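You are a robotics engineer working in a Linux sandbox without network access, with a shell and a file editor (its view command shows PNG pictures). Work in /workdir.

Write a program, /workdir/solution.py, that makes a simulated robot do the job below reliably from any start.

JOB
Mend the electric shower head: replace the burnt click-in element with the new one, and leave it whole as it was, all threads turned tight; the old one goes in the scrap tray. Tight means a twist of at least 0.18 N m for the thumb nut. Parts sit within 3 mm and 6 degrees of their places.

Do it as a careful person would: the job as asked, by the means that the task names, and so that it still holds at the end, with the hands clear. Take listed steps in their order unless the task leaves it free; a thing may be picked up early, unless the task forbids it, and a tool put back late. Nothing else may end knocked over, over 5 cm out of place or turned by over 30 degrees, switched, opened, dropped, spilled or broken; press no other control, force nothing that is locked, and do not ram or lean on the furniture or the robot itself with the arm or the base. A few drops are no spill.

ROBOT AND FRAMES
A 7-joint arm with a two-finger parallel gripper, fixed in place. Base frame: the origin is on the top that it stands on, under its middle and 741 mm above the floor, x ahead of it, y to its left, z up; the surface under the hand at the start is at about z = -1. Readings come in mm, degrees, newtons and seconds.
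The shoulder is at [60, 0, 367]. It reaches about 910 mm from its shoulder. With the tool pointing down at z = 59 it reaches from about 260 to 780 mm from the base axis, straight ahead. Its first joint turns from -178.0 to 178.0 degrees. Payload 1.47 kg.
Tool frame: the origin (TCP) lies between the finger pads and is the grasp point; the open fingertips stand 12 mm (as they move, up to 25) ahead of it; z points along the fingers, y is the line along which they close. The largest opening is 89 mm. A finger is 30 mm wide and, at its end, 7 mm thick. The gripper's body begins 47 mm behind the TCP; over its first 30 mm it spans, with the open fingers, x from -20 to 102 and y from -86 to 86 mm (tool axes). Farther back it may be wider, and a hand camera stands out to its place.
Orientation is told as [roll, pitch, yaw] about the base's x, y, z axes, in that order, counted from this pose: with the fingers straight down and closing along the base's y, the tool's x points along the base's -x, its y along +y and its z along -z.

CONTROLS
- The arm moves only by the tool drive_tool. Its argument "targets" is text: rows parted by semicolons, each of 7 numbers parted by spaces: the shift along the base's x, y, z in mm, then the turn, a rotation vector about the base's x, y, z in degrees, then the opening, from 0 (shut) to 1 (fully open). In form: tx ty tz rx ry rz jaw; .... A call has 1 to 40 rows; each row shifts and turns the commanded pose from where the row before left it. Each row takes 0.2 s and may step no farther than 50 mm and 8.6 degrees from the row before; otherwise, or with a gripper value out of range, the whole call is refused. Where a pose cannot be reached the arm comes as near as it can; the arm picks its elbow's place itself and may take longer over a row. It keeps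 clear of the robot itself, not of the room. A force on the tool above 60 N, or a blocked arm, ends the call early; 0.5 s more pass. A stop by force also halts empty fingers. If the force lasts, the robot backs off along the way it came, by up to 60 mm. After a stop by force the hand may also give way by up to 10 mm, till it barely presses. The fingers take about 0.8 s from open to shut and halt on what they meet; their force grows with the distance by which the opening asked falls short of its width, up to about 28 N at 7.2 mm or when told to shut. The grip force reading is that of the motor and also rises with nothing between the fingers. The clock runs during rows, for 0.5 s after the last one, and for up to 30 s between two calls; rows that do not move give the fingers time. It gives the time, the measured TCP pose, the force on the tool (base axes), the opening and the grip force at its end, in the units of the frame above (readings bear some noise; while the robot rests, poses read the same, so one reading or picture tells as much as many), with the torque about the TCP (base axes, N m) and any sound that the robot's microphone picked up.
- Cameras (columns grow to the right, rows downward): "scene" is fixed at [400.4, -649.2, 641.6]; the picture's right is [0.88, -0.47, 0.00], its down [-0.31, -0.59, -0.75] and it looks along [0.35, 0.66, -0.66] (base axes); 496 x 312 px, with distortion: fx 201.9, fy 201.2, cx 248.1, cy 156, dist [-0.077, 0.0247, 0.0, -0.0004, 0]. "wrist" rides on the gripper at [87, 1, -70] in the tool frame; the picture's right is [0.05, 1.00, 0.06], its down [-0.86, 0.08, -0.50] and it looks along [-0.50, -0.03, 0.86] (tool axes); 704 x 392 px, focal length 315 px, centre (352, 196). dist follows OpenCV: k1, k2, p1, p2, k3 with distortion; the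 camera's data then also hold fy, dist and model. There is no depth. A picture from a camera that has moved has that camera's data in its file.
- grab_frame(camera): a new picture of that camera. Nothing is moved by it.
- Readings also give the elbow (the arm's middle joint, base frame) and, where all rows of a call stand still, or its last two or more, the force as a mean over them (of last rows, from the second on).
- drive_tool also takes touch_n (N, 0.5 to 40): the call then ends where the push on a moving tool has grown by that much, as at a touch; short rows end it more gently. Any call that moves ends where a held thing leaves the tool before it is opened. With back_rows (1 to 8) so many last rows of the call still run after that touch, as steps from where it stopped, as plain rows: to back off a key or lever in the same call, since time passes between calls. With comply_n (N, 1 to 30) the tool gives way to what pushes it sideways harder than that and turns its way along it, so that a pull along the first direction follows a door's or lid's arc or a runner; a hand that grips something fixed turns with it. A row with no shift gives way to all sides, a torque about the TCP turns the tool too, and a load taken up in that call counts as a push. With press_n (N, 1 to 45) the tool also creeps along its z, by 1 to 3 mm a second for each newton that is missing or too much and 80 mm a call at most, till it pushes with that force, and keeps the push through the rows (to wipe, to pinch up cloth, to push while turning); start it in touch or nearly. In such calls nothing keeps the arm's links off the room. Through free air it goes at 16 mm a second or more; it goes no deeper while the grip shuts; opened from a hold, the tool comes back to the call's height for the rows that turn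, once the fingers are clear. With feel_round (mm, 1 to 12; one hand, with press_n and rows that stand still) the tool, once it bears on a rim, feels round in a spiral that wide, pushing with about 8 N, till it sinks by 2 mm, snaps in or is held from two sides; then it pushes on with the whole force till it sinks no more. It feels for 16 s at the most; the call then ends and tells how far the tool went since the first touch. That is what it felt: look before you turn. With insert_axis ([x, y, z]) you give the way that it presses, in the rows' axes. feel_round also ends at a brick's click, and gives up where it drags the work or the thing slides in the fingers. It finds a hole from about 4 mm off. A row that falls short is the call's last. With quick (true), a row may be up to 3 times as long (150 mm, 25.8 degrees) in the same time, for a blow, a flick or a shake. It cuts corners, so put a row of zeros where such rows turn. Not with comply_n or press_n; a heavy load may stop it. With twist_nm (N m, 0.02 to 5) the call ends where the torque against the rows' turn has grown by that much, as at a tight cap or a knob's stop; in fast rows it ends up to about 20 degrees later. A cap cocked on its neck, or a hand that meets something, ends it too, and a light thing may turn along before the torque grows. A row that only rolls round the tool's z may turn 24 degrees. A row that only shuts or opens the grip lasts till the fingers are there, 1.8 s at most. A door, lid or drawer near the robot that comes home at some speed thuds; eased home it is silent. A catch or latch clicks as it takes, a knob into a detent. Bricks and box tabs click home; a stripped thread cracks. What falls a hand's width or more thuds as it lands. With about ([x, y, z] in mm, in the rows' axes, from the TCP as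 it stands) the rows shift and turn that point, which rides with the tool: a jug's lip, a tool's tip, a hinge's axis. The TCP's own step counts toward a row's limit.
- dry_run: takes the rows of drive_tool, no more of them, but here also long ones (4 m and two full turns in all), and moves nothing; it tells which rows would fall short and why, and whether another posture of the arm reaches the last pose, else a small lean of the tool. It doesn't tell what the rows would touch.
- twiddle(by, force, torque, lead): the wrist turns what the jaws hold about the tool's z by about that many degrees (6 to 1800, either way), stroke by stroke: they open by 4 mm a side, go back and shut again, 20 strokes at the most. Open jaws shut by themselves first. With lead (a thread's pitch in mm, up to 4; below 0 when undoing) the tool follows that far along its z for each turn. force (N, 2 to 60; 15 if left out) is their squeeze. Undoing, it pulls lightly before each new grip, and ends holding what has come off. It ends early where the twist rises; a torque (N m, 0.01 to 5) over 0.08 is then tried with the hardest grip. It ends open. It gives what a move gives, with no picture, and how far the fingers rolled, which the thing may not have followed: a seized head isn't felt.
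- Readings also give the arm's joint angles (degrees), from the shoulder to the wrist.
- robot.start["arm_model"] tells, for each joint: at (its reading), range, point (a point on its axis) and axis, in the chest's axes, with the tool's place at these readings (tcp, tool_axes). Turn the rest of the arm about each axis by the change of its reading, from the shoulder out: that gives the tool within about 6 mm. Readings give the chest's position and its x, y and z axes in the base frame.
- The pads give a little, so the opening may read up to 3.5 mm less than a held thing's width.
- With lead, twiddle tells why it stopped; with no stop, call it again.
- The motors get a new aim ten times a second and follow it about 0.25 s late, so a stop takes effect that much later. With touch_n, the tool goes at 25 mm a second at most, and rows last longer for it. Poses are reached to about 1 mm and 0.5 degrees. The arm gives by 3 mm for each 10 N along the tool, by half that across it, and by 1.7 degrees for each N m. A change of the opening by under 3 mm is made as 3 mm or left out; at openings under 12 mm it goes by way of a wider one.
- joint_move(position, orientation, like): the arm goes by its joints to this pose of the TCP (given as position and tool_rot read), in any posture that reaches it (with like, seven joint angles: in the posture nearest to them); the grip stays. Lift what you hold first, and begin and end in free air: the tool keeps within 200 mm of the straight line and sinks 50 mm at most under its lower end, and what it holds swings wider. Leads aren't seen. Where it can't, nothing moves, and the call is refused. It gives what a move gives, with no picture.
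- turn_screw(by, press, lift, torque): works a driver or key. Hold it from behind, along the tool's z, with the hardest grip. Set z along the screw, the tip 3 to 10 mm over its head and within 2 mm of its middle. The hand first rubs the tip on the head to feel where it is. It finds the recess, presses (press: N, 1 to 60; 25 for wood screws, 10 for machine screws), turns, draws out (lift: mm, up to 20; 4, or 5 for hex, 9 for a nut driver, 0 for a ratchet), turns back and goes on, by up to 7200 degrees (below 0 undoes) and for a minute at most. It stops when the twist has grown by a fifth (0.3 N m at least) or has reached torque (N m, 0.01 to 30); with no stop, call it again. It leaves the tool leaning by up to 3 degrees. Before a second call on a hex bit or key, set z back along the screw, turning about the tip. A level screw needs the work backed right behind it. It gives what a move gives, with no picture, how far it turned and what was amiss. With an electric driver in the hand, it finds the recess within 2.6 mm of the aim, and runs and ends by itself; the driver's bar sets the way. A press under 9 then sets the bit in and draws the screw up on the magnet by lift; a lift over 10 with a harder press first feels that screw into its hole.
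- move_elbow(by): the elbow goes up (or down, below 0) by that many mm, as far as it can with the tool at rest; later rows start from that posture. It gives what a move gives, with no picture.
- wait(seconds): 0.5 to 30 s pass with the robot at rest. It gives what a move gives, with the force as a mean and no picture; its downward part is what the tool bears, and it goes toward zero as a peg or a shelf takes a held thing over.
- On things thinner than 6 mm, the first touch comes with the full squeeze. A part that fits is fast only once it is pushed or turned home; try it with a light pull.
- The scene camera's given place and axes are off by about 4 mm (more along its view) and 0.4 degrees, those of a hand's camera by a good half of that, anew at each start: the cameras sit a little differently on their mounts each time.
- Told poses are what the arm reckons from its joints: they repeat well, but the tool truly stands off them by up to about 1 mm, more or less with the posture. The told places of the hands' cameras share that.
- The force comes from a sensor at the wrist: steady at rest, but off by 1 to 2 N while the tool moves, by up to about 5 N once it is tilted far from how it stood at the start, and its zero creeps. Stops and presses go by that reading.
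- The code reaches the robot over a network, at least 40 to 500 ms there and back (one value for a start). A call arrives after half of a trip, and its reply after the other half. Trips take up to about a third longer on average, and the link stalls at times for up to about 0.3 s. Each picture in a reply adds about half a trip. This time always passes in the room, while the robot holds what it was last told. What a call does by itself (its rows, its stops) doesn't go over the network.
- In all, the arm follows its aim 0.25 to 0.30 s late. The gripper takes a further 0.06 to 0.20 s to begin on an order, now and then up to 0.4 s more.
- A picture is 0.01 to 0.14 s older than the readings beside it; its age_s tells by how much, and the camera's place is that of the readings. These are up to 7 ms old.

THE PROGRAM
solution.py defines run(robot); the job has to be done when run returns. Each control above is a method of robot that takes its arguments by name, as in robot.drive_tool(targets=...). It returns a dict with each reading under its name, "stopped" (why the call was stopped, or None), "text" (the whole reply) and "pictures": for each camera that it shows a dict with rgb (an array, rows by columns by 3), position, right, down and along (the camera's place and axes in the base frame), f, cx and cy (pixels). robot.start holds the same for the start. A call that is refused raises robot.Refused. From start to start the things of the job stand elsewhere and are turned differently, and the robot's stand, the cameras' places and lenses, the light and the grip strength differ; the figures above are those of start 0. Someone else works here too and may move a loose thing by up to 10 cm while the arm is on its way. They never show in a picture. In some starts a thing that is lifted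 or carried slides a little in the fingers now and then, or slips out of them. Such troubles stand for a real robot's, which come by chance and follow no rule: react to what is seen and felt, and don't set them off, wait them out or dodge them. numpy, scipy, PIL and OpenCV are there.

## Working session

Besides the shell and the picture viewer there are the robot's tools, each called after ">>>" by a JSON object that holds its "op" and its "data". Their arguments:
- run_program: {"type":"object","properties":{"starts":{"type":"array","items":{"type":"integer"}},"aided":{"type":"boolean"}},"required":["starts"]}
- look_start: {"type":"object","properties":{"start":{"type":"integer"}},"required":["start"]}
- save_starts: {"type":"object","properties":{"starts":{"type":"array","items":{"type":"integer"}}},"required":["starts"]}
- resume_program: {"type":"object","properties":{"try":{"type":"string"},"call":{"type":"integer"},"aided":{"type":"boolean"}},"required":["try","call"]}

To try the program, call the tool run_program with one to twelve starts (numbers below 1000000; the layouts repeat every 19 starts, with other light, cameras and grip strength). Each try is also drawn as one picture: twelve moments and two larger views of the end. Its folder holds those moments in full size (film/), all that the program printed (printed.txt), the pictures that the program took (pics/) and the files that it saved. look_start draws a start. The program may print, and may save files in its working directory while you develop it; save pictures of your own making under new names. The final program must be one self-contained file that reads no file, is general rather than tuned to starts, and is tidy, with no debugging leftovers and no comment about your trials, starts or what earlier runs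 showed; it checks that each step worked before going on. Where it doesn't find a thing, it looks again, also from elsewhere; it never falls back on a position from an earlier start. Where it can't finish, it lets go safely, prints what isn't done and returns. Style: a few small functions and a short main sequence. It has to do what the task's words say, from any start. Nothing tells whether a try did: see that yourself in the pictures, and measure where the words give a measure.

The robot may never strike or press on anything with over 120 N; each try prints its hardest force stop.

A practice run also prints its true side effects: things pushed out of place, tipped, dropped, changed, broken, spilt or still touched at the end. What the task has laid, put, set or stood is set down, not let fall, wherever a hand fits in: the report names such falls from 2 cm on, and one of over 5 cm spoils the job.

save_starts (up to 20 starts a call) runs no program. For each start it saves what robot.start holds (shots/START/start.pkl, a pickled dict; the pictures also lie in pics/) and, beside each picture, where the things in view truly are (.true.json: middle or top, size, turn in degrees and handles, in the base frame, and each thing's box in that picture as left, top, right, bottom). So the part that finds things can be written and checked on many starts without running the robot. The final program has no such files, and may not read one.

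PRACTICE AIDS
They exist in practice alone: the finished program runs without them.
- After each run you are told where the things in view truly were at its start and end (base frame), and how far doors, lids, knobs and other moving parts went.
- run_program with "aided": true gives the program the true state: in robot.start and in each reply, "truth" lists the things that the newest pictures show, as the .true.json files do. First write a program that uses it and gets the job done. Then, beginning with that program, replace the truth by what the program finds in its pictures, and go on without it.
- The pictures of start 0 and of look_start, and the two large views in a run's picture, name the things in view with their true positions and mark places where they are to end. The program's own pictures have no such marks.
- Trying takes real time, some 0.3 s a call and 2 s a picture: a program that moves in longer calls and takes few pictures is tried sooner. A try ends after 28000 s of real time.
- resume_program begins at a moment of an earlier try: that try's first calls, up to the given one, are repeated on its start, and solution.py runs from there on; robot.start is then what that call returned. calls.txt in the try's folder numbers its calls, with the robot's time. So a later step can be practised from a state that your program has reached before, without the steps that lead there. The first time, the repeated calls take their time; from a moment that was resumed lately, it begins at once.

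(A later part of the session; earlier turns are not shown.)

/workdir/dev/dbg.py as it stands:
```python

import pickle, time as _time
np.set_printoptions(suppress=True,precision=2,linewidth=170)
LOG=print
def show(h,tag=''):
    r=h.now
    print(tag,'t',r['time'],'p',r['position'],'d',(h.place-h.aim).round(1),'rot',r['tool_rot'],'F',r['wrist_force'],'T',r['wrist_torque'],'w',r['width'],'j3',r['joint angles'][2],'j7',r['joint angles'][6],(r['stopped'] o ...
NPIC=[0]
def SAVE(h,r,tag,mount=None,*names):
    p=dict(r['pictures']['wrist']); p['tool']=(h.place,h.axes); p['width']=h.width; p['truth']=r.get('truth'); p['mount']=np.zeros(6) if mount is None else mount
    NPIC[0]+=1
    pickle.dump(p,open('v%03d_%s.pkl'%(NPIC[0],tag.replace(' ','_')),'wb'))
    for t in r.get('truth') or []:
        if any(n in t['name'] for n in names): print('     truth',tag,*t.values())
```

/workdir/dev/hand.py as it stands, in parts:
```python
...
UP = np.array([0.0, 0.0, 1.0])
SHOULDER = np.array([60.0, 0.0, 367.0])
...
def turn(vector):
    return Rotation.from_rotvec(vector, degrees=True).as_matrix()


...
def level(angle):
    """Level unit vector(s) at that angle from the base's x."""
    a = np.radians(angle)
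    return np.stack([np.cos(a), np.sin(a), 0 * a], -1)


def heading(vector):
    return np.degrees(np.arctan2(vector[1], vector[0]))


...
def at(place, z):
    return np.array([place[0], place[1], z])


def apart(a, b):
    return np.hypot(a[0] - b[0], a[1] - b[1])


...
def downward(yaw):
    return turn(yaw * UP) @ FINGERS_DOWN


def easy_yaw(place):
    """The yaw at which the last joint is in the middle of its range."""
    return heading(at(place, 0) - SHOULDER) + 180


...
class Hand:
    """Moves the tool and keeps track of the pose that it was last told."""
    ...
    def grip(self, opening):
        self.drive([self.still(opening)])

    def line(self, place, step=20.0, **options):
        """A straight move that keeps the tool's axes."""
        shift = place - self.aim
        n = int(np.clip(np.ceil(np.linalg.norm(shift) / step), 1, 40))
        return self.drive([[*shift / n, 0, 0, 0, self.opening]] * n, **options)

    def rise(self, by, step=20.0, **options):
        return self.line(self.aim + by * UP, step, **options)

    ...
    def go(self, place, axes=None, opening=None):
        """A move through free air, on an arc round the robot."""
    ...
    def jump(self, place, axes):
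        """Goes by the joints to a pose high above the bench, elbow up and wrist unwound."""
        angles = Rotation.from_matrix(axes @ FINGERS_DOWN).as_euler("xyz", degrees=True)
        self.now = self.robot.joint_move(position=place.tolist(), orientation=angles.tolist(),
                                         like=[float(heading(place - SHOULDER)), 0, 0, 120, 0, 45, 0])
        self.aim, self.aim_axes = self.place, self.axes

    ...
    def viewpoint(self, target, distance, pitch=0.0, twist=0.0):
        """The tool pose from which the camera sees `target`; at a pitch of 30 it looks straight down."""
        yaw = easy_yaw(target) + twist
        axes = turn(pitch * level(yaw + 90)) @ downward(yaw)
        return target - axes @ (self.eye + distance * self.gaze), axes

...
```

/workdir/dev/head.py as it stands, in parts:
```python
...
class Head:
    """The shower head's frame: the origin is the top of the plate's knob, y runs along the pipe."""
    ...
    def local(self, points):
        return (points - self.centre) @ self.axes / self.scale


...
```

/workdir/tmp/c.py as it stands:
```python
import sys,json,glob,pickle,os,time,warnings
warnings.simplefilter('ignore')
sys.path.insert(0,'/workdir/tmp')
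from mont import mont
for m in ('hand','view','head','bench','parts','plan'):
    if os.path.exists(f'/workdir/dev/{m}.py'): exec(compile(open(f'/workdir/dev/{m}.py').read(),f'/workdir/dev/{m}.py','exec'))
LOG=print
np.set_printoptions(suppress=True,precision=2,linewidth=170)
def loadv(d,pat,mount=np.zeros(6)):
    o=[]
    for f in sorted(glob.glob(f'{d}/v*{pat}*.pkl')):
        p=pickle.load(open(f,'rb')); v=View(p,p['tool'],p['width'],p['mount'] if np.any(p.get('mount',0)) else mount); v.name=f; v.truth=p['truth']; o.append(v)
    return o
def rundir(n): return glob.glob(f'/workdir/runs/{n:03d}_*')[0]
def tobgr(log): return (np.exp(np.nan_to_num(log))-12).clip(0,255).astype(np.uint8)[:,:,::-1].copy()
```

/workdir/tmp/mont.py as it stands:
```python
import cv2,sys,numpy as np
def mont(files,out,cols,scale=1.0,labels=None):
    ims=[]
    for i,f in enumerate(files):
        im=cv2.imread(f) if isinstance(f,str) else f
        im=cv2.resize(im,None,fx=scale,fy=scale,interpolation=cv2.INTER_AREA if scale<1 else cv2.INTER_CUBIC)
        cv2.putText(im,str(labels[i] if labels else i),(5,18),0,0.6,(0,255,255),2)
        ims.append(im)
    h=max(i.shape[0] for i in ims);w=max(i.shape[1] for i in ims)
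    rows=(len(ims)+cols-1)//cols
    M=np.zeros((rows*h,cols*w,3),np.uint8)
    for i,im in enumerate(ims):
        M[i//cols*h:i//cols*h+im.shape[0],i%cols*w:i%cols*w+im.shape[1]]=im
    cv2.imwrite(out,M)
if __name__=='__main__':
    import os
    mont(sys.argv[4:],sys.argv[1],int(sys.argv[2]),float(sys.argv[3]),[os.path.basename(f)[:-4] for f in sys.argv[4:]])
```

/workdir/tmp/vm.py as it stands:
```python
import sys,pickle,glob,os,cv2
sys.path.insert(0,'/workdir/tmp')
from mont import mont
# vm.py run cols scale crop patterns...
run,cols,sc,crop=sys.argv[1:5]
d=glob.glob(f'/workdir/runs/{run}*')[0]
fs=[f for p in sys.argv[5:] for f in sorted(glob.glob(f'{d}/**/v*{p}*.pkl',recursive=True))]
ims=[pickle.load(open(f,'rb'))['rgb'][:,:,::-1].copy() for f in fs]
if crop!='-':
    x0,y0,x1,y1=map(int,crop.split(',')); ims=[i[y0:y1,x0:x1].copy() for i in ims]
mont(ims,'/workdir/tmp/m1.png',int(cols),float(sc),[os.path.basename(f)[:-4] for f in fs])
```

View /workdir/start0/pics/000_wrist.png

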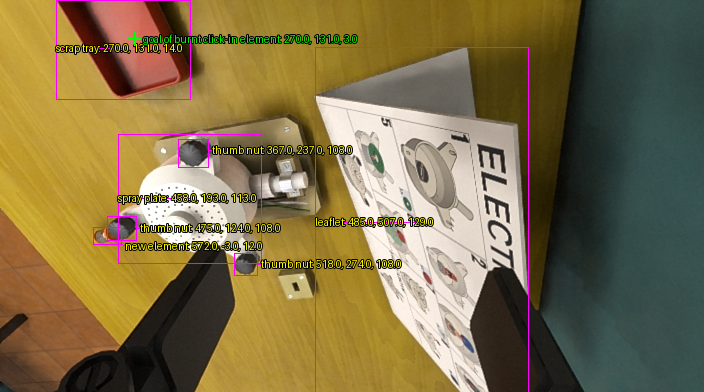

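View /workdir/start0/pics/000_scene.png

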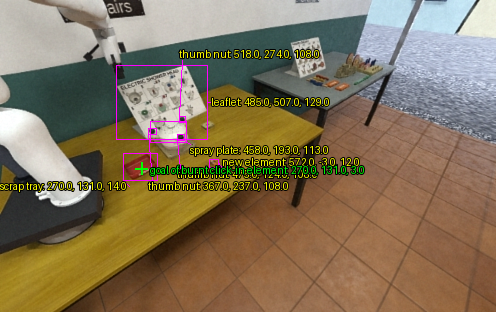

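```bash
cd /workdir && ls runs/008_start0 runs/009_start0 runs/010_start0 runs/011_start0 runs/014_start2; cat dev/e1.py | head -80; cat tmp/t1.py; python3 -c "
import json;d=json.load(open('shots/0/pics/000_scene.true.json'));print(json.dumps(d)[:3000])"
```

```text
runs/008_start0:
calls.txt
film
film.png
pics
printed.txt
solution.py
v001_nut_off.pkl
v002_nut_lifted.pkl
v003_nut_parked.pkl
v004_nut_off.pkl
v005_nut_lifted.pkl
v006_nut_parked.pkl
v007_nut_off.pkl
v008_nut_lifted.pkl
v009_nut_parked.pkl
v010_plate_above.pkl
v011_plate_gripped.pkl
v012_plate_lifted.pkl
v013_plate_parked.pkl
v014_plate_side.pkl
v015_restrictor_above.pkl
v016_restrictor_gripped.pkl
v017_restrictor_lifted.pkl
v018_restrictor_parked.pkl
v019_restrictor_side.pkl
v020_strainer_above.pkl
v021_strainer_gripped.pkl
v022_strainer_lifted.pkl
v023_strainer_parked.pkl

runs/009_start0:
calls.txt
film
film.png
pics
printed.txt
solution.py
v001_chamber.pkl
v002_chamber.pkl
v003_chamber.pkl
v004_chamber_above.pkl
v005_chamber_gripped.pkl
v006_chamber_lifted.pkl
v007_chamber_parked.pkl
v008_chamber_side.pkl
v009_disc.pkl
v010_disc.pkl
v011_disc.pkl

runs/010_start0:
calls.txt
film
film.png
pics
printed.txt
solution.py
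v001_spacer_above.pkl
v002_spacer_gripped.pkl
v003_spacer_lifted.pkl
v004_spacer_parked.pkl

runs/011_start0:
calls.txt
film
film.png
pics
printed.txt
solution.py
v001_old.pkl
v002_old_grip.pkl
v003_old_pulled.pkl
v004_old_lift.pkl
v005_tray.pkl
v006_socket.pkl
v007_socket.pkl
v008_socket.pkl
v009_block.pkl
v010_block.pkl
v011_block.pkl
v012_new.pkl
v013_new.pkl
v014_new.pkl
v015_new.pkl
v016_new.pkl
v017_new.pkl

runs/014_start2:
calls.txt
film
film.png
head.pkl
log.txt
pics
printed.txt
solution.py
v001_search.pkl
v002_confirm.pkl
v003_cal.pkl
v004_cal.pkl
v005_cal.pkl
v006_cal.pkl
v007_cal.pkl
v008_cal.pkl
v009_search.pkl
v010_confirm.pkl
v011_cal.pkl
v012_cal.pkl
v013_cal.pkl
v014_cal.pkl
v015_cal.pkl
v016_cal.pkl
v017_search.pkl
v018_confirm.pkl
v019_cal.pkl
v020_cal.pkl
v021_cal.pkl
v022_cal.pkl
v023_cal.pkl
v024_cal.pkl
v025_survey.pkl
v026_survey.pkl
v027_survey.pkl
v028_survey.pkl
def look(h,target,yaw,pitch,dist,tag,*names):
    R=turn(pitch*level(yaw+90))@downward(yaw); c=np.array(target)-R@np.array([-0.5,0,0.866])*dist
    h.go(c-R@np.array([87,1,-70.]),R); return pic(h,tag,*names)
C=np.array([453.3,211.6,0]); Y=194
def move(h,name,z,op,pk,zp,zc=165):
    h.go(at(C,zc),downward(Y),op); pic(h,name+'_above',name)
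    h.go(at(C,z+15)); 
    if h.line(at(C,z),4,touch_n=4): show(h,'blocked'); raise Trouble()
    h.grip(0); show(h,name); pic(h,name+'_gripped',name)
    if h.rise(25,4,touch_n=15): show(h,'stuck'); raise Trouble()
    h.line(at(C,zc)); pic(h,name+'_lifted',name)
    h.go(at(pk,zc)); h.go(at(pk,zp)); h.rise(-25,2,touch_n=2); show(h,'put'); h.grip(op); h.rise(35); pic(h,name+'_parked',name)
    look(h,at(pk,zp-35),Y,-35,140,name+'_side'); h.go(at(pk,170),downward(Y))


def run(robot):
    h=Hand(robot)
    h.go([690,180,170],downward(Y))
    h.go(at(C,160),downward(Y),80); look(h,at(C,60),Y,-10,170,'old')
    h.go(at(C,150),downward(Y),40); h.go(at(C,110)); h.line(at(C,78),4,touch_n=4); show(h,'at old'); h.grip(0); show(h,'grip'); pic(h,'old_grip','burnt')
    for i in range(10):
        s=h.rise(2); show(h,'pull')
        if s: break
    pic(h,'old_pulled','burnt')
    h.line(at(C,170)); pic(h,'old_lift','burnt')
    h.go([280,131,170],downward(Y)); h.go([280,131,60]); h.rise(-25,2,touch_n=2); show(h,'tray'); h.grip(45); show(h,'open'); h.rise(60); pic(h,'tray','burnt'); h.rise(80)
    h.go(at(C,170),downward(Y),88)
    look(h,at(C,40),Y,30,190,'socket'); look(h,at(C,40),Y,0,175,'socket'); look(h,at(C,40),Y+90,10,175,'socket')
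    h.go(at(C,200),downward(Y)); h.go([640,270,200])
    look(h,[640,270,10],Y,25,170,'block'); look(h,[640,270,10],Y,0,150,'block');  look(h,[640,270,10],Y-90,-10,170,'block')
    h.go([640,270,200],downward(Y)); h.go([572,-3,200])
    for y,p in ((114,-30),(114,10),(160,0),(204,25),(204,-30),(294,-30)):
        look(h,[572,-3,12],y,p,160,'new','new')
    h.go([572,-3,200],downward(Y))
exec(open('/workdir/tmp/c.py').read())
ims=[];L=[]
for i in range(19):
    d=sorted(glob.glob(f'runs/01[34]_start{i}'))[-1]
    if not os.path.exists(d+'/head.pkl'): print(i,'none'); continue
    c,yaw,s,m=pickle.load(open(d+'/head.pkl','rb')); H=Head(c,yaw,s)
    T=json.load(open(f'/workdir/shots/{i%19}/pics/000_scene.true.json'))['things']
    n=np.array([t['centre'] for t in T if t['name']=='thumb nut'])
    e=np.array([H.point(*(90*level(a))[:2]) for a in NUT_ANGLES])-n
    print(i,e[:,:2].ravel(),[[round(float(x),3) for x in l.split()[1:]] for l in open(d+'/log.txt') if l[:2] in('TO','TA')])
    V=loadv(d,'survey'); z=c[2]-29-105*s
    G=plane(np.zeros(3),420,2.2)@H.axes.T+at(c,z)
    M=np.nanmedian([v.colours(G) for v in V],0)
    im=tobgr(M); r=np.hypot(G[...,0]-60,G[...,1])
    for k in (300,500,700): im[abs(r-k)<1.1]=255
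    ims.append(np.rot90(im).copy()); L.append(i)
mont(ims,'tmp/m1.png',5,1,L)
{"time_s": 0.0, "things": [{"name": "spray plate", "centre": [458.0, 193.0, 113.0], "size": [186.0, 168.0, 40.0], "yaw": 14.0, "tilt": 0, "foot_top_z": [93.0, 133.0], "box": [150, 121, 186, 142]}, {"name": "new element", "centre": [572.0, -3.0, 12.0], "size": [28.0, 28.0, 50.0], "yaw": -66.0, "tilt": 94, "foot_top_z": [-4.0, 28.0], "box": [209, 159, 218, 167]}, {"name": "thumb nut", "centre": [475.0, 124.0, 108.0], "size": [25.0, 25.0, 20.0], "yaw": 142.0, "tilt": 0, "foot_top_z": [98.0, 118.0], "box": [177, 134, 184, 140]}, {"name": "thumb nut", "centre": [518.0, 274.0, 108.0], "size": [25.0, 25.0, 20.0], "yaw": 14.0, "tilt": 0, "foot_top_z": [97.0, 118.0], "box": [179, 116, 185, 122]}, {"name": "thumb nut", "centre": [367.0, 237.0, 108.0], "size": [25.0, 25.0, 20.0], "yaw": -135.0, "tilt": 0, "foot_top_z": [98.0, 118.0], "box": [148, 128, 156, 134]}, {"name": "scrap tray", "top": [270.0, 131.0, 3.0], "size": [113.0, 91.0], "yaw": 17.0}, {"name": "leaflet", "centre": [485.0, 507.0, 129.0], "size": [410.0, 188.0, 259.0], "yaw": 20.0, "tilt": 0, "foot_top_z": [-1.0, 259.0], "box": [116, 65, 207, 139]}, {"name": "scrap tray", "centre": [270.0, 131.0, 14.0], "size": [119.0, 97.0, 29.0], "yaw": 17.0, "tilt": 0, "foot_top_z": [-1.0, 28.0], "box": [123, 153, 157, 180]}]}
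```

```bash
cd /workdir && python3 tmp/vm.py 011 4 2 242,90,462,270 socket block new && cp tmp/m1.png tmp/m2.png && python3 tmp/vm.py 011 3 0.9 - old tray
```

```text
(no output)
```

View /workdir/tmp/m2.png

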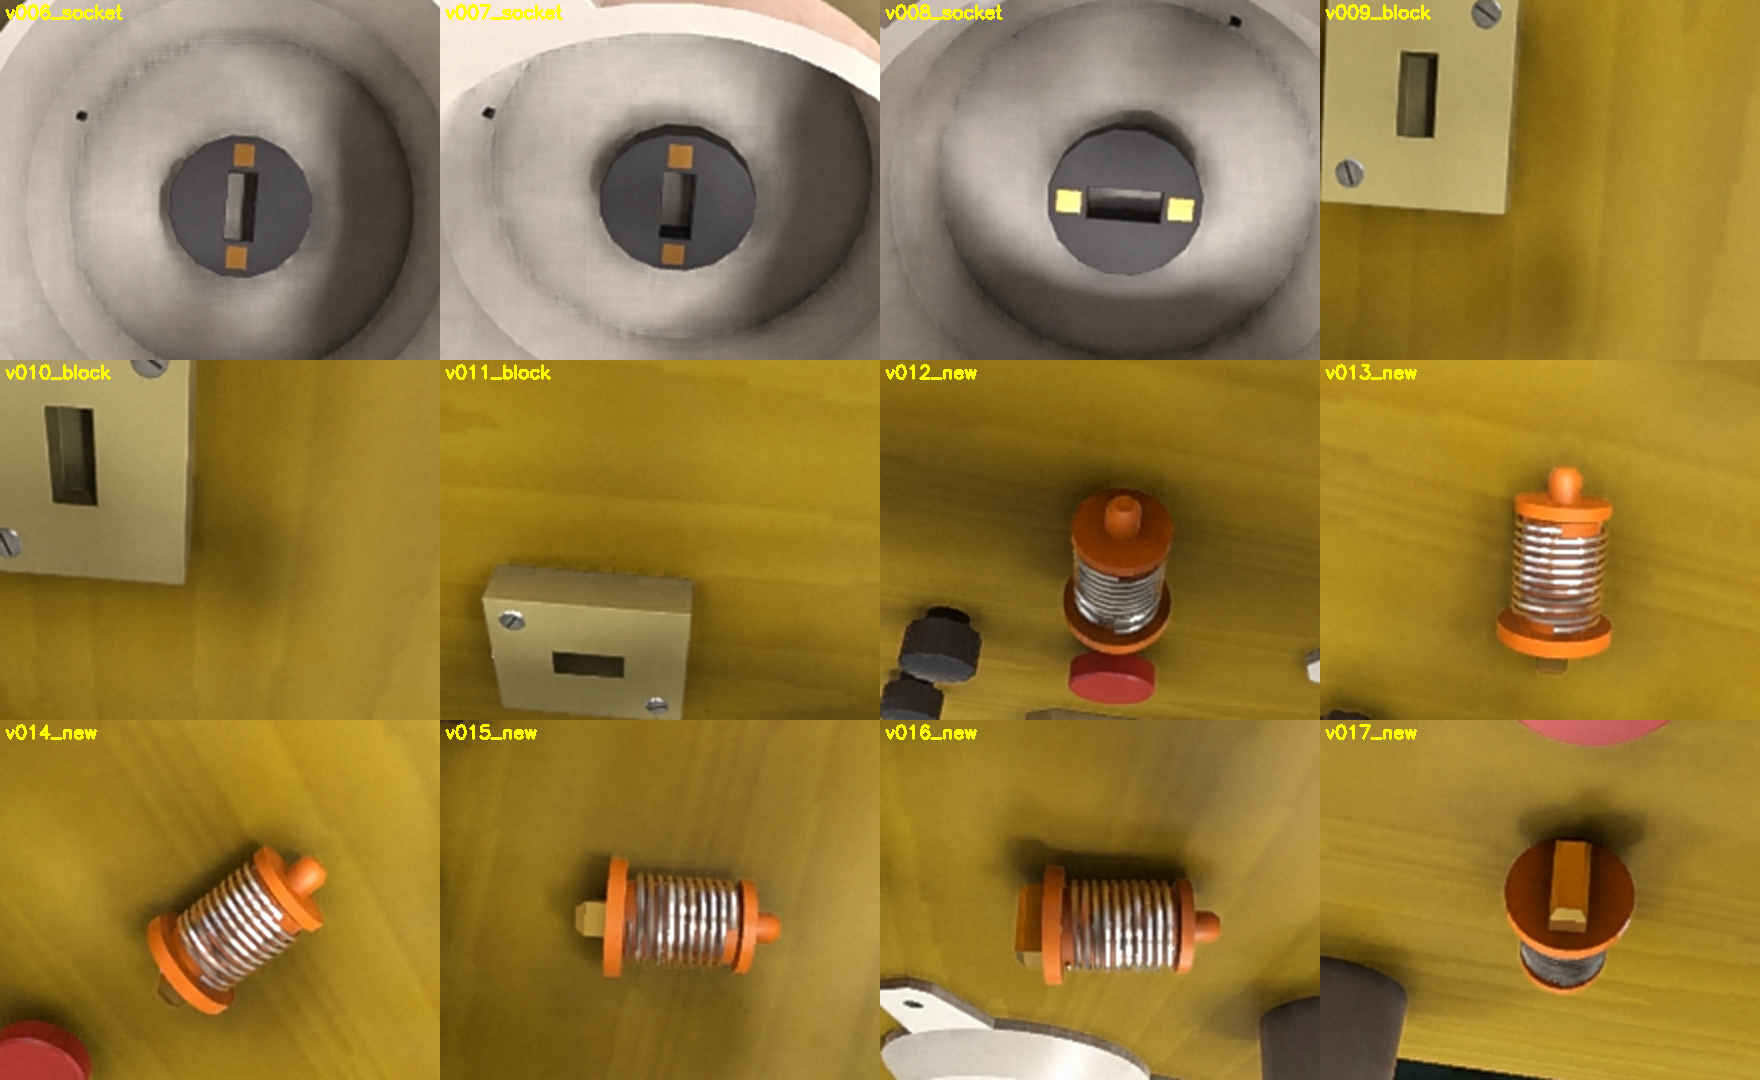

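View /workdir/tmp/m1.png

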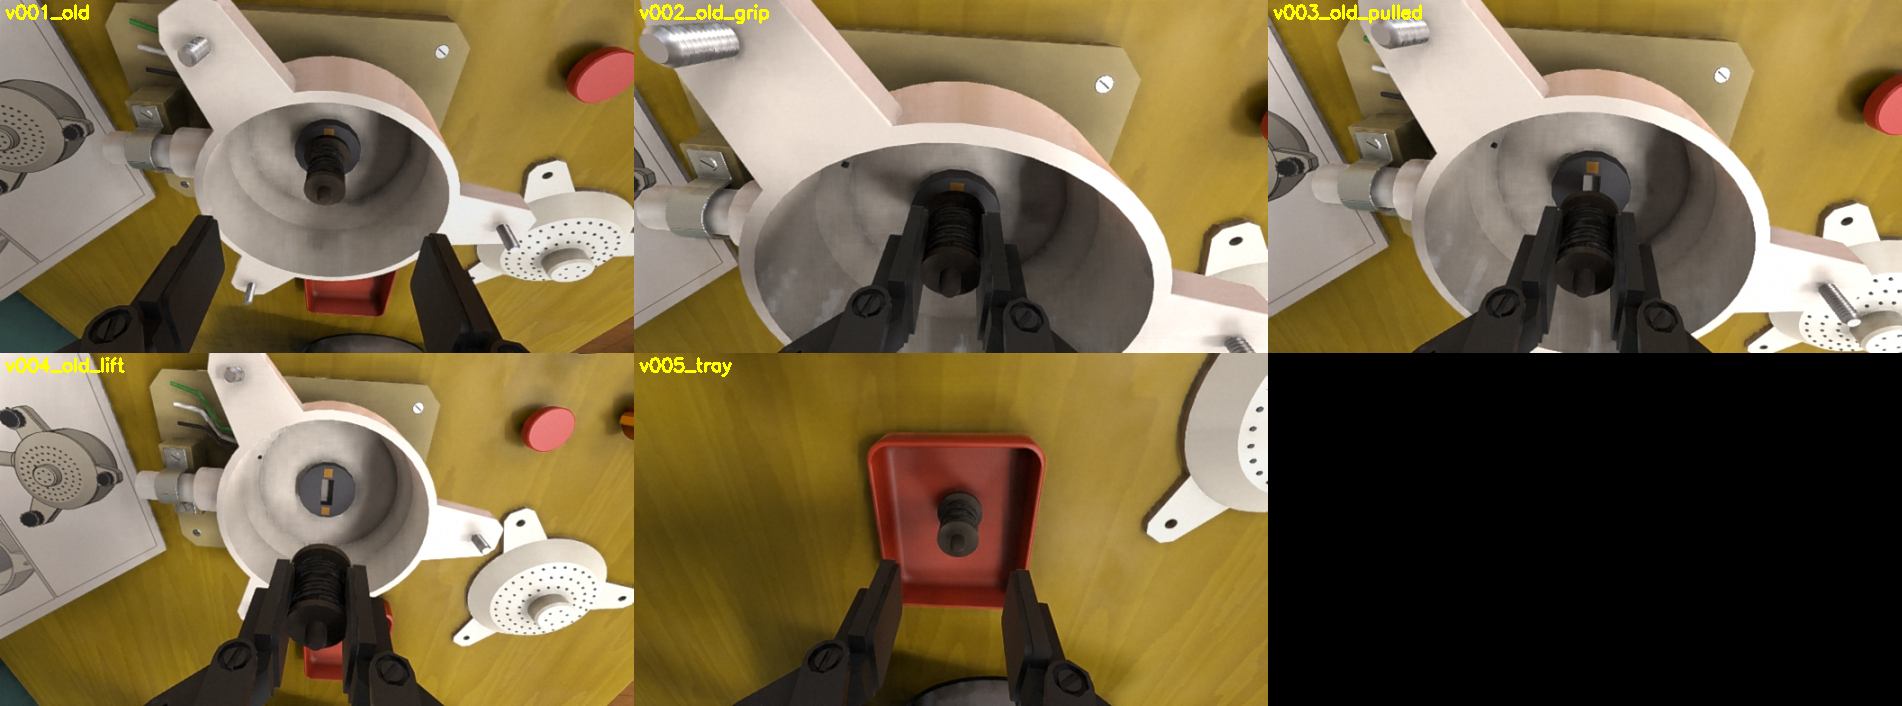

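```bash
cd /workdir && python3 -c "
import pickle;s=pickle.load(open('shots/0/start.pkl','rb'));import pprint;pprint.pprint(s['arm_model'],width=200)"
cat > dev/e3.py <<'EOF'
def tr(h,tag,*names):
    r=h.robot.grab_frame(camera='wrist'); SAVE(h,r,tag,h.mount,*names)
    return [t for t in r.get('truth') or [] if any(n in t['name'] for n in names)]
def run(robot):
    h=Hand(robot); h.mount=np.array([1.21,1.76,2.99,0.07,0.05,0.31]); T=-0.8
    t=tr(h,'a','new')[0]; c=np.array(t['centre']); y=t['yaw']
    h.go(at(c,80),downward(y),45); h.go(at(c,45)); h.line(at(c,T+27.5),4,touch_n=4); h.grip(0); show(h,'grip'); tr(h,'g1','new')
    h.rise(40); W=np.array([620,-70,0]); ey=easy_yaw(W)
    h.go(at(W,120),downward(ey)); h.go(at(W,35)); h.rise(-12,2,touch_n=2); show(h,'put'); h.grip(45); h.rise(50); tr(h,'put','new')
    h.go(*h.viewpoint(at(W,12),150,-25)); t=tr(h,'plugview','new')[0]; c=np.array(t['centre']); y=t['yaw']
    h.go(at(W,130),downward(ey))
    show(h,'end')
EOF
cat dev/hand.py dev/view.py dev/head.py dev/dbg.py dev/e3.py > solution.py
```

```text
{'at': [52.39, 3.14, 6.17, 111.33, -0.38, 65.57, -121.33],
 'axis': [[0.0, 0.0, 1.0], [-0.7921, 0.6103, 0.0], [0.0335, 0.0434, 0.9985], [-0.8531, 0.5217, 0.0059], [0.4728, 0.7779, -0.4139], [-0.8546, 0.5194, -0.0002], [0.0, -0.0004, -1.0]],
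 'point': [[60.0, 0.0, 0.0], [60.0, 0.0, 0.0], [69.8, 12.7, 292.6], [97.1, 57.5, 289.7], [276.2, 351.0, 218.5], [276.2, 351.0, 218.5], [315.6, 415.9, 121.5]],
 'range': [[-175.0, 175.0], [-116.0, 118.0], [-175.0, 175.0], [-3.0, 181.0], [-175.0, 175.0], [-95.0, 178.0], [-175.0, 175.0]],
 'slides': [False, False, False, False, False, False, False],
 'tcp': [315.6, 415.9, -28.3],
 'tool_axes': [[-1.0, -0.0006, 0.0], [-0.0006, 1.0, -0.0004], [0.0, -0.0004, -1.0]]}
```

>>> {"op": "resume_program", "data": {"try": "011_start0", "call": 257, "aided": true}}

```text
start 0: the program crashed; ended at 423 s after 0 calls; force stops 0; side effects: none; picture: runs/015_start0/film.png
truly, at the start (base frame, mm): spray plate middle [458.0, 193.0, 113.0], turned 14.0 degrees; new element middle [572.0, -3.0, 12.0], turned -66.0 degrees; thumb nut middle [475.0, 124.0, 108.0], turned 142.0 degrees; thumb nut middle [518.0, 274.0, 108.0], turned 14.0 degrees; thumb nut middle [367.0, 237.0, 108.0], turned -135.0 degrees; scrap tray top [270.0, 131.0, 3.0], turned 17.0 degrees; leaflet middle [485.0, 507.0, 129.0], turned 20.0 degrees; scrap tray middle [270.0, 131.0, 14.0], turned 17.0 degrees
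truly, at the end (base frame, mm): coil spacer middle [691.0, 180.0, 4.0], turned 14.0 degrees; heating chamber middle [530.0, -111.0, 34.0], turned 14.0 degrees; strainer disc middle [690.0, 19.0, 6.0], turned 10.0 degrees; flow restrictor middle [540.0, 69.0, 8.0], turned 14.0 degrees; spray plate middle [405.0, -49.0, 19.0], turned 14.0 degrees; new element middle [572.0, -3.0, 12.0], turned -66.0 degrees; thumb nut middle [659.0, 109.0, 10.0], turned -38.0 degrees; thumb nut middle [599.0, 149.0, 10.0], turned 80.0 degrees; thumb nut middle [600.0, 79.0, 10.0], turned 22.0 degrees; burnt click-in element middle [281.0, 131.0, 28.0], turned 14.0 degrees; scrap tray top [270.0, 131.0, 3.0], turned 17.0 degrees; scrap tray middle [270.0, 131.0, 14.0], turned 17.0 degrees
Traceback (most recent call last):
  File "solution.py", line 440, in run
    h=Hand(robot); h.mount=np.array([1.21,1.76,2.99,0.07,0.05,0.31]); T=-0.8
  File "solution.py", line 96, in __init__
    camera = robot.start["pictures"]["wrist"]
             ~~~~~~~~~~~~~~~~~~~~~~~^^^^^^^^^
KeyError: 'wrist'
```

```bash
cd /workdir && sed -i 's|camera = robot.start\["pictures"\]\["wrist"\]|camera = robot.grab_frame(camera="wrist")["pictures"]["wrist"]|' dev/hand.py && cat dev/hand.py dev/view.py dev/head.py dev/dbg.py dev/e3.py > solution.py
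```

```text
(no output)
```

>>> {"op": "resume_program", "data": {"try": "011_start0", "call": 257, "aided": true}}

```text
start 0: the program crashed; ended at 433 s after 9 calls; force stops 0; side effects: none; picture: runs/016_start0/film.png
truly, at the start (base frame, mm): spray plate middle [458.0, 193.0, 113.0], turned 14.0 degrees; new element middle [572.0, -3.0, 12.0], turned -66.0 degrees; thumb nut middle [475.0, 124.0, 108.0], turned 142.0 degrees; thumb nut middle [518.0, 274.0, 108.0], turned 14.0 degrees; thumb nut middle [367.0, 237.0, 108.0], turned -135.0 degrees; scrap tray top [270.0, 131.0, 3.0], turned 17.0 degrees; leaflet middle [485.0, 507.0, 129.0], turned 20.0 degrees; scrap tray middle [270.0, 131.0, 14.0], turned 17.0 degrees
truly, at the end (base frame, mm): heating chamber middle [530.0, -111.0, 34.0], turned 14.0 degrees; strainer disc middle [690.0, 19.0, 6.0], turned 10.0 degrees; flow restrictor middle [540.0, 69.0, 8.0], turned 14.0 degrees; spray plate middle [405.0, -49.0, 19.0], turned 14.0 degrees; new element middle [585.0, -10.0, 13.0], turned 156.0 degrees; thumb nut middle [600.0, 79.0, 10.0], turned 22.0 degrees; burnt click-in element middle [281.0, 131.0, 28.0], turned 14.0 degrees; scrap tray top [270.0, 131.0, 3.0], turned 17.0 degrees; scrap tray middle [270.0, 131.0, 14.0], turned 17.0 degrees
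     truth a new element [572.0, -3.0, 12.0] [28.0, 28.0, 50.0] -66.0 94 [-4.0, 28.0]
grip t 429.9 p [572.1, -3.3, 27.2] d [ 0.1 -0.3  0.5] rot [0.0, -0.1, -66.1] F [-0.1, -0.3, 0.3] T [0.05, 0.0, 0.0] w 28.0 j3 16.2 j7 -96.3  
     truth g1 new element [572.0, -3.0, 12.0] [28.0, 28.0, 50.0] -68.0 94 [-4.0, 29.0]
Traceback (most recent call last):
  File "solution.py", line 444, in run
    h.go(at(W,120),downward(ey)); h.go(at(W,35)); h.rise(-12,2,touch_n=2); show(h,'put'); h.grip(45); h.rise(50); tr(h,'put','new')
    ~~~~^^^^^^^^^^^^^^^^^^^^^^^^
  File "solution.py", line 158, in go
    raise Trouble(stopped)
<run_path>.Trouble: stopped in row 8: the held thing left the tool; the commanded pose is now the measured one
```

```bash
cd /workdir && sed -i "s|h.go(at(c,80),downward(y),45)|c=c+5*level(y); h.go(at(c,80),downward(y),45)|" dev/e3.py && cat dev/hand.py dev/view.py dev/head.py dev/dbg.py dev/e3.py > solution.py
```

```text
(no output)
```

>>> {"op": "resume_program", "data": {"try": "011_start0", "call": 257, "aided": true}}

```text
start 0: the program ran to its end; ended at 442 s after 17 calls; force stops 0; side effects: none; picture: runs/017_start0/film.png
truly, at the start (base frame, mm): spray plate middle [458.0, 193.0, 113.0], turned 14.0 degrees; new element middle [572.0, -3.0, 12.0], turned -66.0 degrees; thumb nut middle [475.0, 124.0, 108.0], turned 142.0 degrees; thumb nut middle [518.0, 274.0, 108.0], turned 14.0 degrees; thumb nut middle [367.0, 237.0, 108.0], turned -135.0 degrees; scrap tray top [270.0, 131.0, 3.0], turned 17.0 degrees; leaflet middle [485.0, 507.0, 129.0], turned 20.0 degrees; scrap tray middle [270.0, 131.0, 14.0], turned 17.0 degrees
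truly, at the end (base frame, mm): coil spacer middle [691.0, 180.0, 4.0], turned 14.0 degrees; heating chamber middle [530.0, -111.0, 34.0], turned 14.0 degrees; strainer disc middle [690.0, 19.0, 6.0], turned 10.0 degrees; flow restrictor middle [540.0, 69.0, 8.0], turned 14.0 degrees; spray plate middle [405.0, -49.0, 19.0], turned 14.0 degrees; new element middle [625.0, -74.0, 13.0], turned -148.0 degrees; thumb nut middle [659.0, 109.0, 10.0], turned -38.0 degrees; thumb nut middle [599.0, 149.0, 10.0], turned 80.0 degrees; thumb nut middle [600.0, 79.0, 10.0], turned 22.0 degrees; burnt click-in element middle [281.0, 131.0, 28.0], turned 14.0 degrees; scrap tray top [270.0, 131.0, 3.0], turned 17.0 degrees; scrap tray middle [270.0, 131.0, 14.0], turned 17.0 degrees
     truth a new element [572.0, -3.0, 12.0] [28.0, 28.0, 50.0] -66.0 94 [-4.0, 28.0]
grip t 429.3 p [573.3, -8.4, 25.9] d [-0.7 -0.8 -0.8] rot [-0.1, -0.2, -66.0] F [-0.4, -0.4, 0.1] T [0.03, -0.05, -0.01] w 23.2 j3 16.0 j7 -96.8  
     truth g1 new element [571.0, -3.0, 13.0] [28.0, 28.0, 50.0] -91.0 95 [-4.0, 29.0]
put t 437.2 p [620.1, -70.6, 25.8] d [-0.  -0.5  0. ] rot [0.2, -0.2, 173.1] F [-0.6, -0.3, 0.5] T [0.05, -0.07, 0.0] w 23.2 j3 -2.9 j7 -2.7 stopped in row 6: the force on the tool changed by 
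     truth put new element [625.0, -74.0, 13.0] [28.0, 28.0, 50.0] -148.0 95 [-5.0, 30.0]
     truth plugview new element [625.0, -74.0, 13.0] [28.0, 28.0, 50.0] -148.0 95 [-5.0, 30.0]
end t 442.4 p [618.8, -70.7, 130.6] d [0. 0. 0.] rot [-0.1, 0.0, 172.9] F [-0.2, -0.5, 0.0] T [0.07, -0.02, 0.0] w 44.8 j3 -3.5 j7 -2.3
```

```bash
cd /workdir && python3 tmp/vm.py 017 4 2 242,90,462,330 a g1 put plugview
```

```text
(no output)
```

View /workdir/tmp/m1.png

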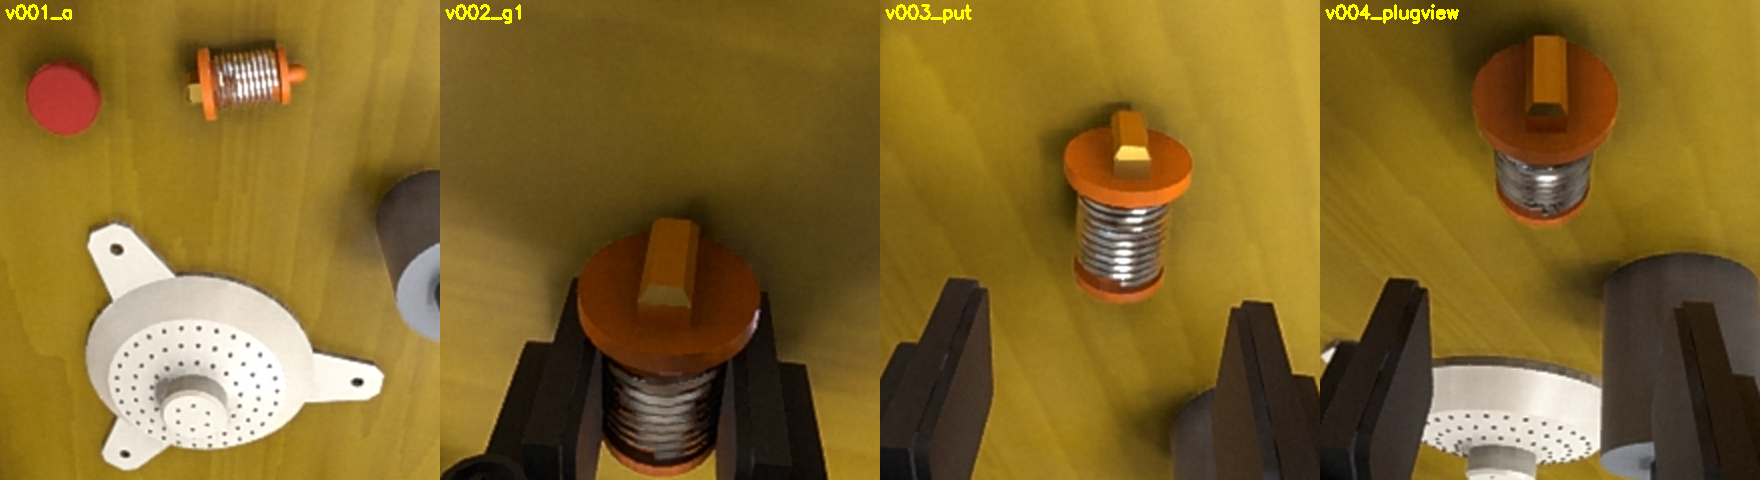

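```bash
cd /workdir && cat > tmp/t2.py <<'EOF'
exec(open('/workdir/tmp/c.py').read())
for i in range(19):
    d=sorted(glob.glob(f'runs/01[34]_start{i}'))[-1]
    c,yaw,s,m=pickle.load(open(d+'/head.pkl','rb')); H=Head(c,yaw,1.0)
    T=json.load(open(f'/workdir/shots/{i%19}/pics/000_scene.true.json'))['things']
    g=lambda n:[np.array(t['centre']) for t in T if t['name']==n and 'centre' in t]
    sz=lambda n:[t['size'] for t in T if t['name']==n and 'centre' in t]
    print(i,'s%.2f'%s,'head r%.0f az%.0f yaw%.0f'%(apart(c,SHOULDER),heading(c-SHOULDER),yaw),'nutmax %.0f'%max(apart(n,SHOULDER) for n in g('thumb nut')),'shoulder',H.local(SHOULDER)[:2].round(),'new',[(round(apart(n,SHOULDER)),H.local(n)[:2].round()) for n in g('new element')],sz('new element'),'tray',[(round(apart(n,SHOULDER)),H.local(n)[:2].round()) for n in g('scrap tray')],sz('scrap tray'),sz('thumb nut')[0])
EOF
python3 tmp/t2.py | sed 's/array//g; s/\.0,/,/g'
cat > dev/e3.py <<'EOF'
def tr(h,tag,*names):
    r=h.robot.grab_frame(camera='wrist'); SAVE(h,r,tag,h.mount,*names)
    return [t for t in r.get('truth') or [] if any(n in t['name'] for n in names)]
def run(robot):
    h=Hand(robot); h.mount=np.array([1.21,1.76,2.99,0.07,0.05,0.31]); T=-0.8
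    c=np.array([572,-3,12.]); y=-66
    h.jump(at(c,300),downward(180))
    c=c+5*level(y); h.go(at(c,80),downward(y),45); h.go(at(c,45)); h.line(at(c,T+27.5),4,touch_n=4); h.grip(0); show(h,'grip')
    h.rise(40); W=np.array([570,-20,0]); ey=easy_yaw(W)
    h.go(at(W,60),downward(ey)); h.go(at(W,35)); h.rise(-12,2,touch_n=2); show(h,'put'); h.grip(45); h.rise(50); tr(h,'put','new')
    e=level(ey); c=W-5*e
    R=turn(60*level(ey+90))@downward(ey); p=at(c+15*e,T+27.7)
    h.go(p+60*UP,R,45); show(h,'pre'); tr(h,'pre','new'); h.go(p+25*UP); h.line(p,4,touch_n=4); show(h,'at'); h.grip(0); show(h,'grip');  tr(h,'g2','new')
    h.rise(70); R2=turn(-94.5*level(ey+90))@R
    h.go(at(W,100),R2); show(h,'flipped'); tr(h,'flipped','new'); h.go(at(W,48)); h.rise(-14,1,touch_n=1.5); show(h,'stood'); tr(h,'stood','new'); h.grip(45); tr(h,'open','new'); h.rise(70); h.go(at(W,110),downward(ey)); tr(h,'end','new')
EOF
cat dev/hand.py dev/view.py dev/head.py dev/dbg.py dev/e3.py > solution.py
```

```text
0 s0.99 head r447 az28 yaw14 nutmax 534 shoulder [-433. -109.] new [(512, ([  63., -237.]))] [[28, 28, 50.0]] tray [(248, ([-197.,  -34.]))] [[119, 97, 29.0]] [25, 25, 20.0]
1 s1.05 head r490 az37 yaw14 nutmax 584 shoulder [-453. -187.] new [(575, ([114., -92.]))] [[30, 30, 53.0]] tray [(318, ([-176.,  -31.]))] [[113, 97, 28.0]] [27, 27, 21.0]
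2 s1.12 head r454 az37 yaw9 nutmax 553 shoulder [-401. -212.] new [(624, ([185.,   4.]))] [[31, 31, 56.0]] tray [(388, ([-145.,   80.]))] [[116, 100, 30.0]] [28, 28, 23.0]
3 s1.07 head r425 az-68 yaw-86 nutmax 518 shoulder [-403. -135.] new [(541, ([131., -47.]))] [[30, 30, 53.0]] tray [(189, ([-274.,    3.]))] [[113, 93, 28.0]] [27, 27, 22.0]
4 s1.09 head r467 az-34 yaw171 nutmax 564 shoulder [ 424. -195.] new [(247, ([214., -65.]))] [[31, 31, 55.0]] tray [] [] [28, 28, 22.0]
5 s1.00 head r461 az-3 yaw-12 nutmax 546 shoulder [-454.  -77.] new [(602, ([143.,  -0.]))] [[28, 28, 50.0]] tray [] [] [25, 25, 20.0]
6 s1.05 head r429 az-12 yaw-30 nutmax 521 shoulder [-407. -133.] new [(607, ([194., -53.]))] [[30, 30, 53.0]] tray [] [] [27, 27, 21.0]
7 s1.09 head r569 az20 yaw-0 nutmax 663 shoulder [-534. -197.] new [(823, ([217., 139.]))] [[31, 31, 54.0]] tray [(351, ([-226.,  -29.]))] [[120, 97, 28.0]] [27, 27, 22.0]
8 s1.11 head r390 az-9 yaw-35 nutmax 489 shoulder [-352. -168.] new [(459, ([ 94., -61.]))] [[31, 31, 56.0]] tray [(189, ([-220.,  -32.]))] [[115, 98, 30.0]] [28, 28, 23.0]
9 s0.99 head r475 az11 yaw-11 nutmax 562 shoulder [-442. -176.] new [(672, ([156., 131.]))] [[28, 28, 50.0]] tray [(308, ([-185.,   -6.]))] [[117, 93, 30.0]] [25, 25, 20.0]
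10 s1.06 head r532 az14 yaw-5 nutmax 626 shoulder [-505. -167.] new [(816, ([287.,  30.]))] [[30, 30, 54.0]] tray [(389, ([-198.,   73.]))] [[111, 96, 29.0]] [27, 27, 22.0]
11 s1.00 head r387 az13 yaw-15 nutmax 476 shoulder [-343. -180.] new [(410, ([  62., -116.]))] [[28, 28, 50.0]] tray [] [] [25, 25, 20.0]
12 s1.00 head r418 az36 yaw5 nutmax 508 shoulder [-361. -211.] new [(312, ([ -56., -144.]))] [[28, 28, 50.0]] tray [(259, ([-203.,   -7.]))] [[113, 95, 29.0]] [25, 25, 20.0]
13 s1.04 head r585 az40 yaw13 nutmax 677 shoulder [-525. -259.] new [(822, ([263., -20.]))] [[29, 29, 52.0]] tray [(388, ([-204.,  -41.]))] [[113, 93, 30.0]] [26, 26, 21.0]
14 s1.09 head r424 az20 yaw-3 nutmax 520 shoulder [-390. -167.] new [(332, ([ -63., -113.]))] [[31, 31, 54.0]] tray [(305, ([-162.,   36.]))] [[112, 96, 29.0]] [27, 27, 22.0]
15 s1.09 head r459 az14 yaw4 nutmax 551 shoulder [-453.  -79.] new [(702, ([208., 159.]))] [[31, 31, 54.0]] tray [(284, ([-171.,  -44.]))] [[119, 94, 29.0]] [27, 27, 22.0]
16 s1.10 head r480 az0 yaw-11 nutmax 574 shoulder [-471.  -91.] new [(632, ([136.,  84.]))] [[31, 31, 55.0]] tray [] [] [28, 28, 22.0]
17 s1.01 head r519 az22 yaw0 nutmax 609 shoulder [-481. -196.] new [(649, ([142., -11.]))] [[28, 28, 50.0]] tray [] [] [25, 25, 21.0]
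18 s1.05 head r436 az19 yaw10 nutmax 524 shoulder [-430.  -70.] new [(567, ([116.,  85.]))] [[29, 29, 52.0]] tray [(288, ([-193.,   93.]))] [[116, 96, 29.0]] [26, 26, 21.0]
```

>>> {"op": "run_program", "data": {"starts": [0], "aided": true}}

```text
start 0: the program ran to its end; ended at 38 s after 30 calls; force stops 0; side effects: none; picture: runs/018_start0/film.png
truly, at the start (base frame, mm): spray plate middle [458.0, 193.0, 113.0], turned 14.0 degrees; new element middle [572.0, -3.0, 12.0], turned -66.0 degrees; thumb nut middle [475.0, 124.0, 108.0], turned 142.0 degrees; thumb nut middle [518.0, 274.0, 108.0], turned 14.0 degrees; thumb nut middle [367.0, 237.0, 108.0], turned -135.0 degrees; scrap tray top [270.0, 131.0, 3.0], turned 17.0 degrees; leaflet middle [485.0, 507.0, 129.0], turned 20.0 degrees; scrap tray middle [270.0, 131.0, 14.0], turned 17.0 degrees
truly, at the end (base frame, mm): spray plate middle [458.0, 193.0, 113.0], turned 14.0 degrees; new element middle [554.0, -20.0, 25.0], turned -2.0 degrees; thumb nut middle [475.0, 124.0, 108.0], turned 142.0 degrees; thumb nut middle [518.0, 274.0, 108.0], turned 14.0 degrees; thumb nut middle [367.0, 237.0, 108.0], turned -135.0 degrees; scrap tray top [270.0, 131.0, 3.0], turned 17.0 degrees; scrap tray middle [270.0, 131.0, 14.0], turned 17.0 degrees
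grip t 10.4 p [574.3, -7.8, 26.8] d [ 0.3 -0.2  0.1] rot [0.0, -0.2, -66.0] F [-0.1, -0.1, 0.3] T [0.0, 0.0, 0.0] w 23.2 j3 10.6 j7 -102.7  
put t 17.4 p [570.7, -20.1, 26.8] d [ 0.5 -0.   0. ] rot [0.1, -0.1, 177.7] F [-0.1, 0.1, 0.5] T [-0.01, 0.01, -0.01] w 23.2 j3 -9.3 j7 -10.3 stopped in row 6: the force on the tool changed by 
     truth put new element [576.0, -21.0, 12.0] [28.0, 28.0, 50.0] 178.0 94 [-4.0, 28.0]
pre t 21.9 p [559.3, -19.3, 87.3] d [-0.6  0.2  0.3] rot [0.0, 59.9, 177.5] F [0.7, -0.5, 0.8] T [0.03, 0.16, 0.06] w 44.8 j3 14.4 j7 -13.5  
     truth pre new element [576.0, -21.0, 12.0] [28.0, 28.0, 50.0] 178.0 94 [-4.0, 28.0]
at t 24.7 p [559.2, -19.4, 26.3] d [-0.8  0.2 -0.6] rot [0.0, 60.0, 177.5] F [0.7, -0.5, 1.0] T [0.04, 0.18, 0.06] w 44.8 j3 12.8 j7 -14.4  
grip t 25.9 p [560.3, -19.5, 27.2] d [0.3 0.1 0.3] rot [-0.1, 60.0, 177.5] F [1.3, 0.1, 3.0] T [0.05, 0.17, 0.05] w 23.2 j3 12.8 j7 -14.4  
     truth g2 new element [577.0, -21.0, 12.0] [28.0, 28.0, 50.0] 179.0 95 [-4.0, 29.0]
flipped t 30.5 p [568.6, -20.3, 100.4] d [-1.1 -0.2  0.3] rot [0.0, -34.5, 177.8] F [-0.3, -0.1, -0.8] T [0.03, 0.01, -0.01] w 23.2 j3 -16.7 j7 -7.3  
     truth flipped new element [553.0, -20.0, 84.0] [28.0, 28.0, 50.0] -2.0 0 [59.0, 109.0]
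stood t 34.1 p [570.1, -19.9, 40.8] d [0. 0. 0.] rot [0.0, -34.5, 177.9] F [-0.5, -0.1, 0.3] T [0.0, 0.0, 0.01] w 23.2 j3 -15.3 j7 -7.1 stopped in row 10: the force on the tool changed b 
     truth stood new element [554.0, -20.0, 25.0] [28.0, 28.0, 50.0] -2.0 0 [-1.0, 50.0]
     truth open new element [554.0, -20.0, 25.0] [28.0, 28.0, 50.0] -2.0 0 [-1.0, 50.0]
     truth end new element [554.0, -20.0, 25.0] [28.0, 28.0, 50.0] -2.0 0 [-1.0, 50.0]
```

```bash
cd /workdir && cat > dev/e3.py <<'EOF'
def tr(h,tag,*names):
    r=h.robot.grab_frame(camera='wrist'); SAVE(h,r,tag,h.mount,*names)
    return [t for t in r.get('truth') or [] if any(n in t['name'] for n in names)]
C=np.array([453.3,211.6,0]); Y=194
def run(robot):
    h=Hand(robot); h.mount=np.array([1.21,1.76,2.99,0.07,0.05,0.31]); T=-0.8
    h.go([280.5,131,200],downward(Y),45); h.go([280.5,131,47]); h.grip(0); show(h,'grip'); h.rise(130); h.go(at(C,177))
    for dx,dy,a in ((0,0,0),(0,1.5,0),(0,3,0),(2,0,0),(0,0,8),(0,0,16),(0,0,25),(0,0,90)):
        p=C+dx*level(14)+dy*level(104)
        h.go(at(p,92),downward(Y+a)); print('---',dx,dy,a)
        h.rise(-16,1,touch_n=2); show(h,'touch')
        h.rise(-4,0.5,touch_n=4); show(h,'more')
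        h.line(at(h.aim,92),2); show(h,'up')
    h.go(at(C,92),downward(Y)); h.rise(-16,1,touch_n=2); show(h,'touch')
    for i in range(10):
        h.rise(-1); show(h,'push')
    tr(h,'in','burnt')
EOF
cat dev/hand.py dev/view.py dev/head.py dev/dbg.py dev/e3.py > solution.py
```

```text
(no output)
```

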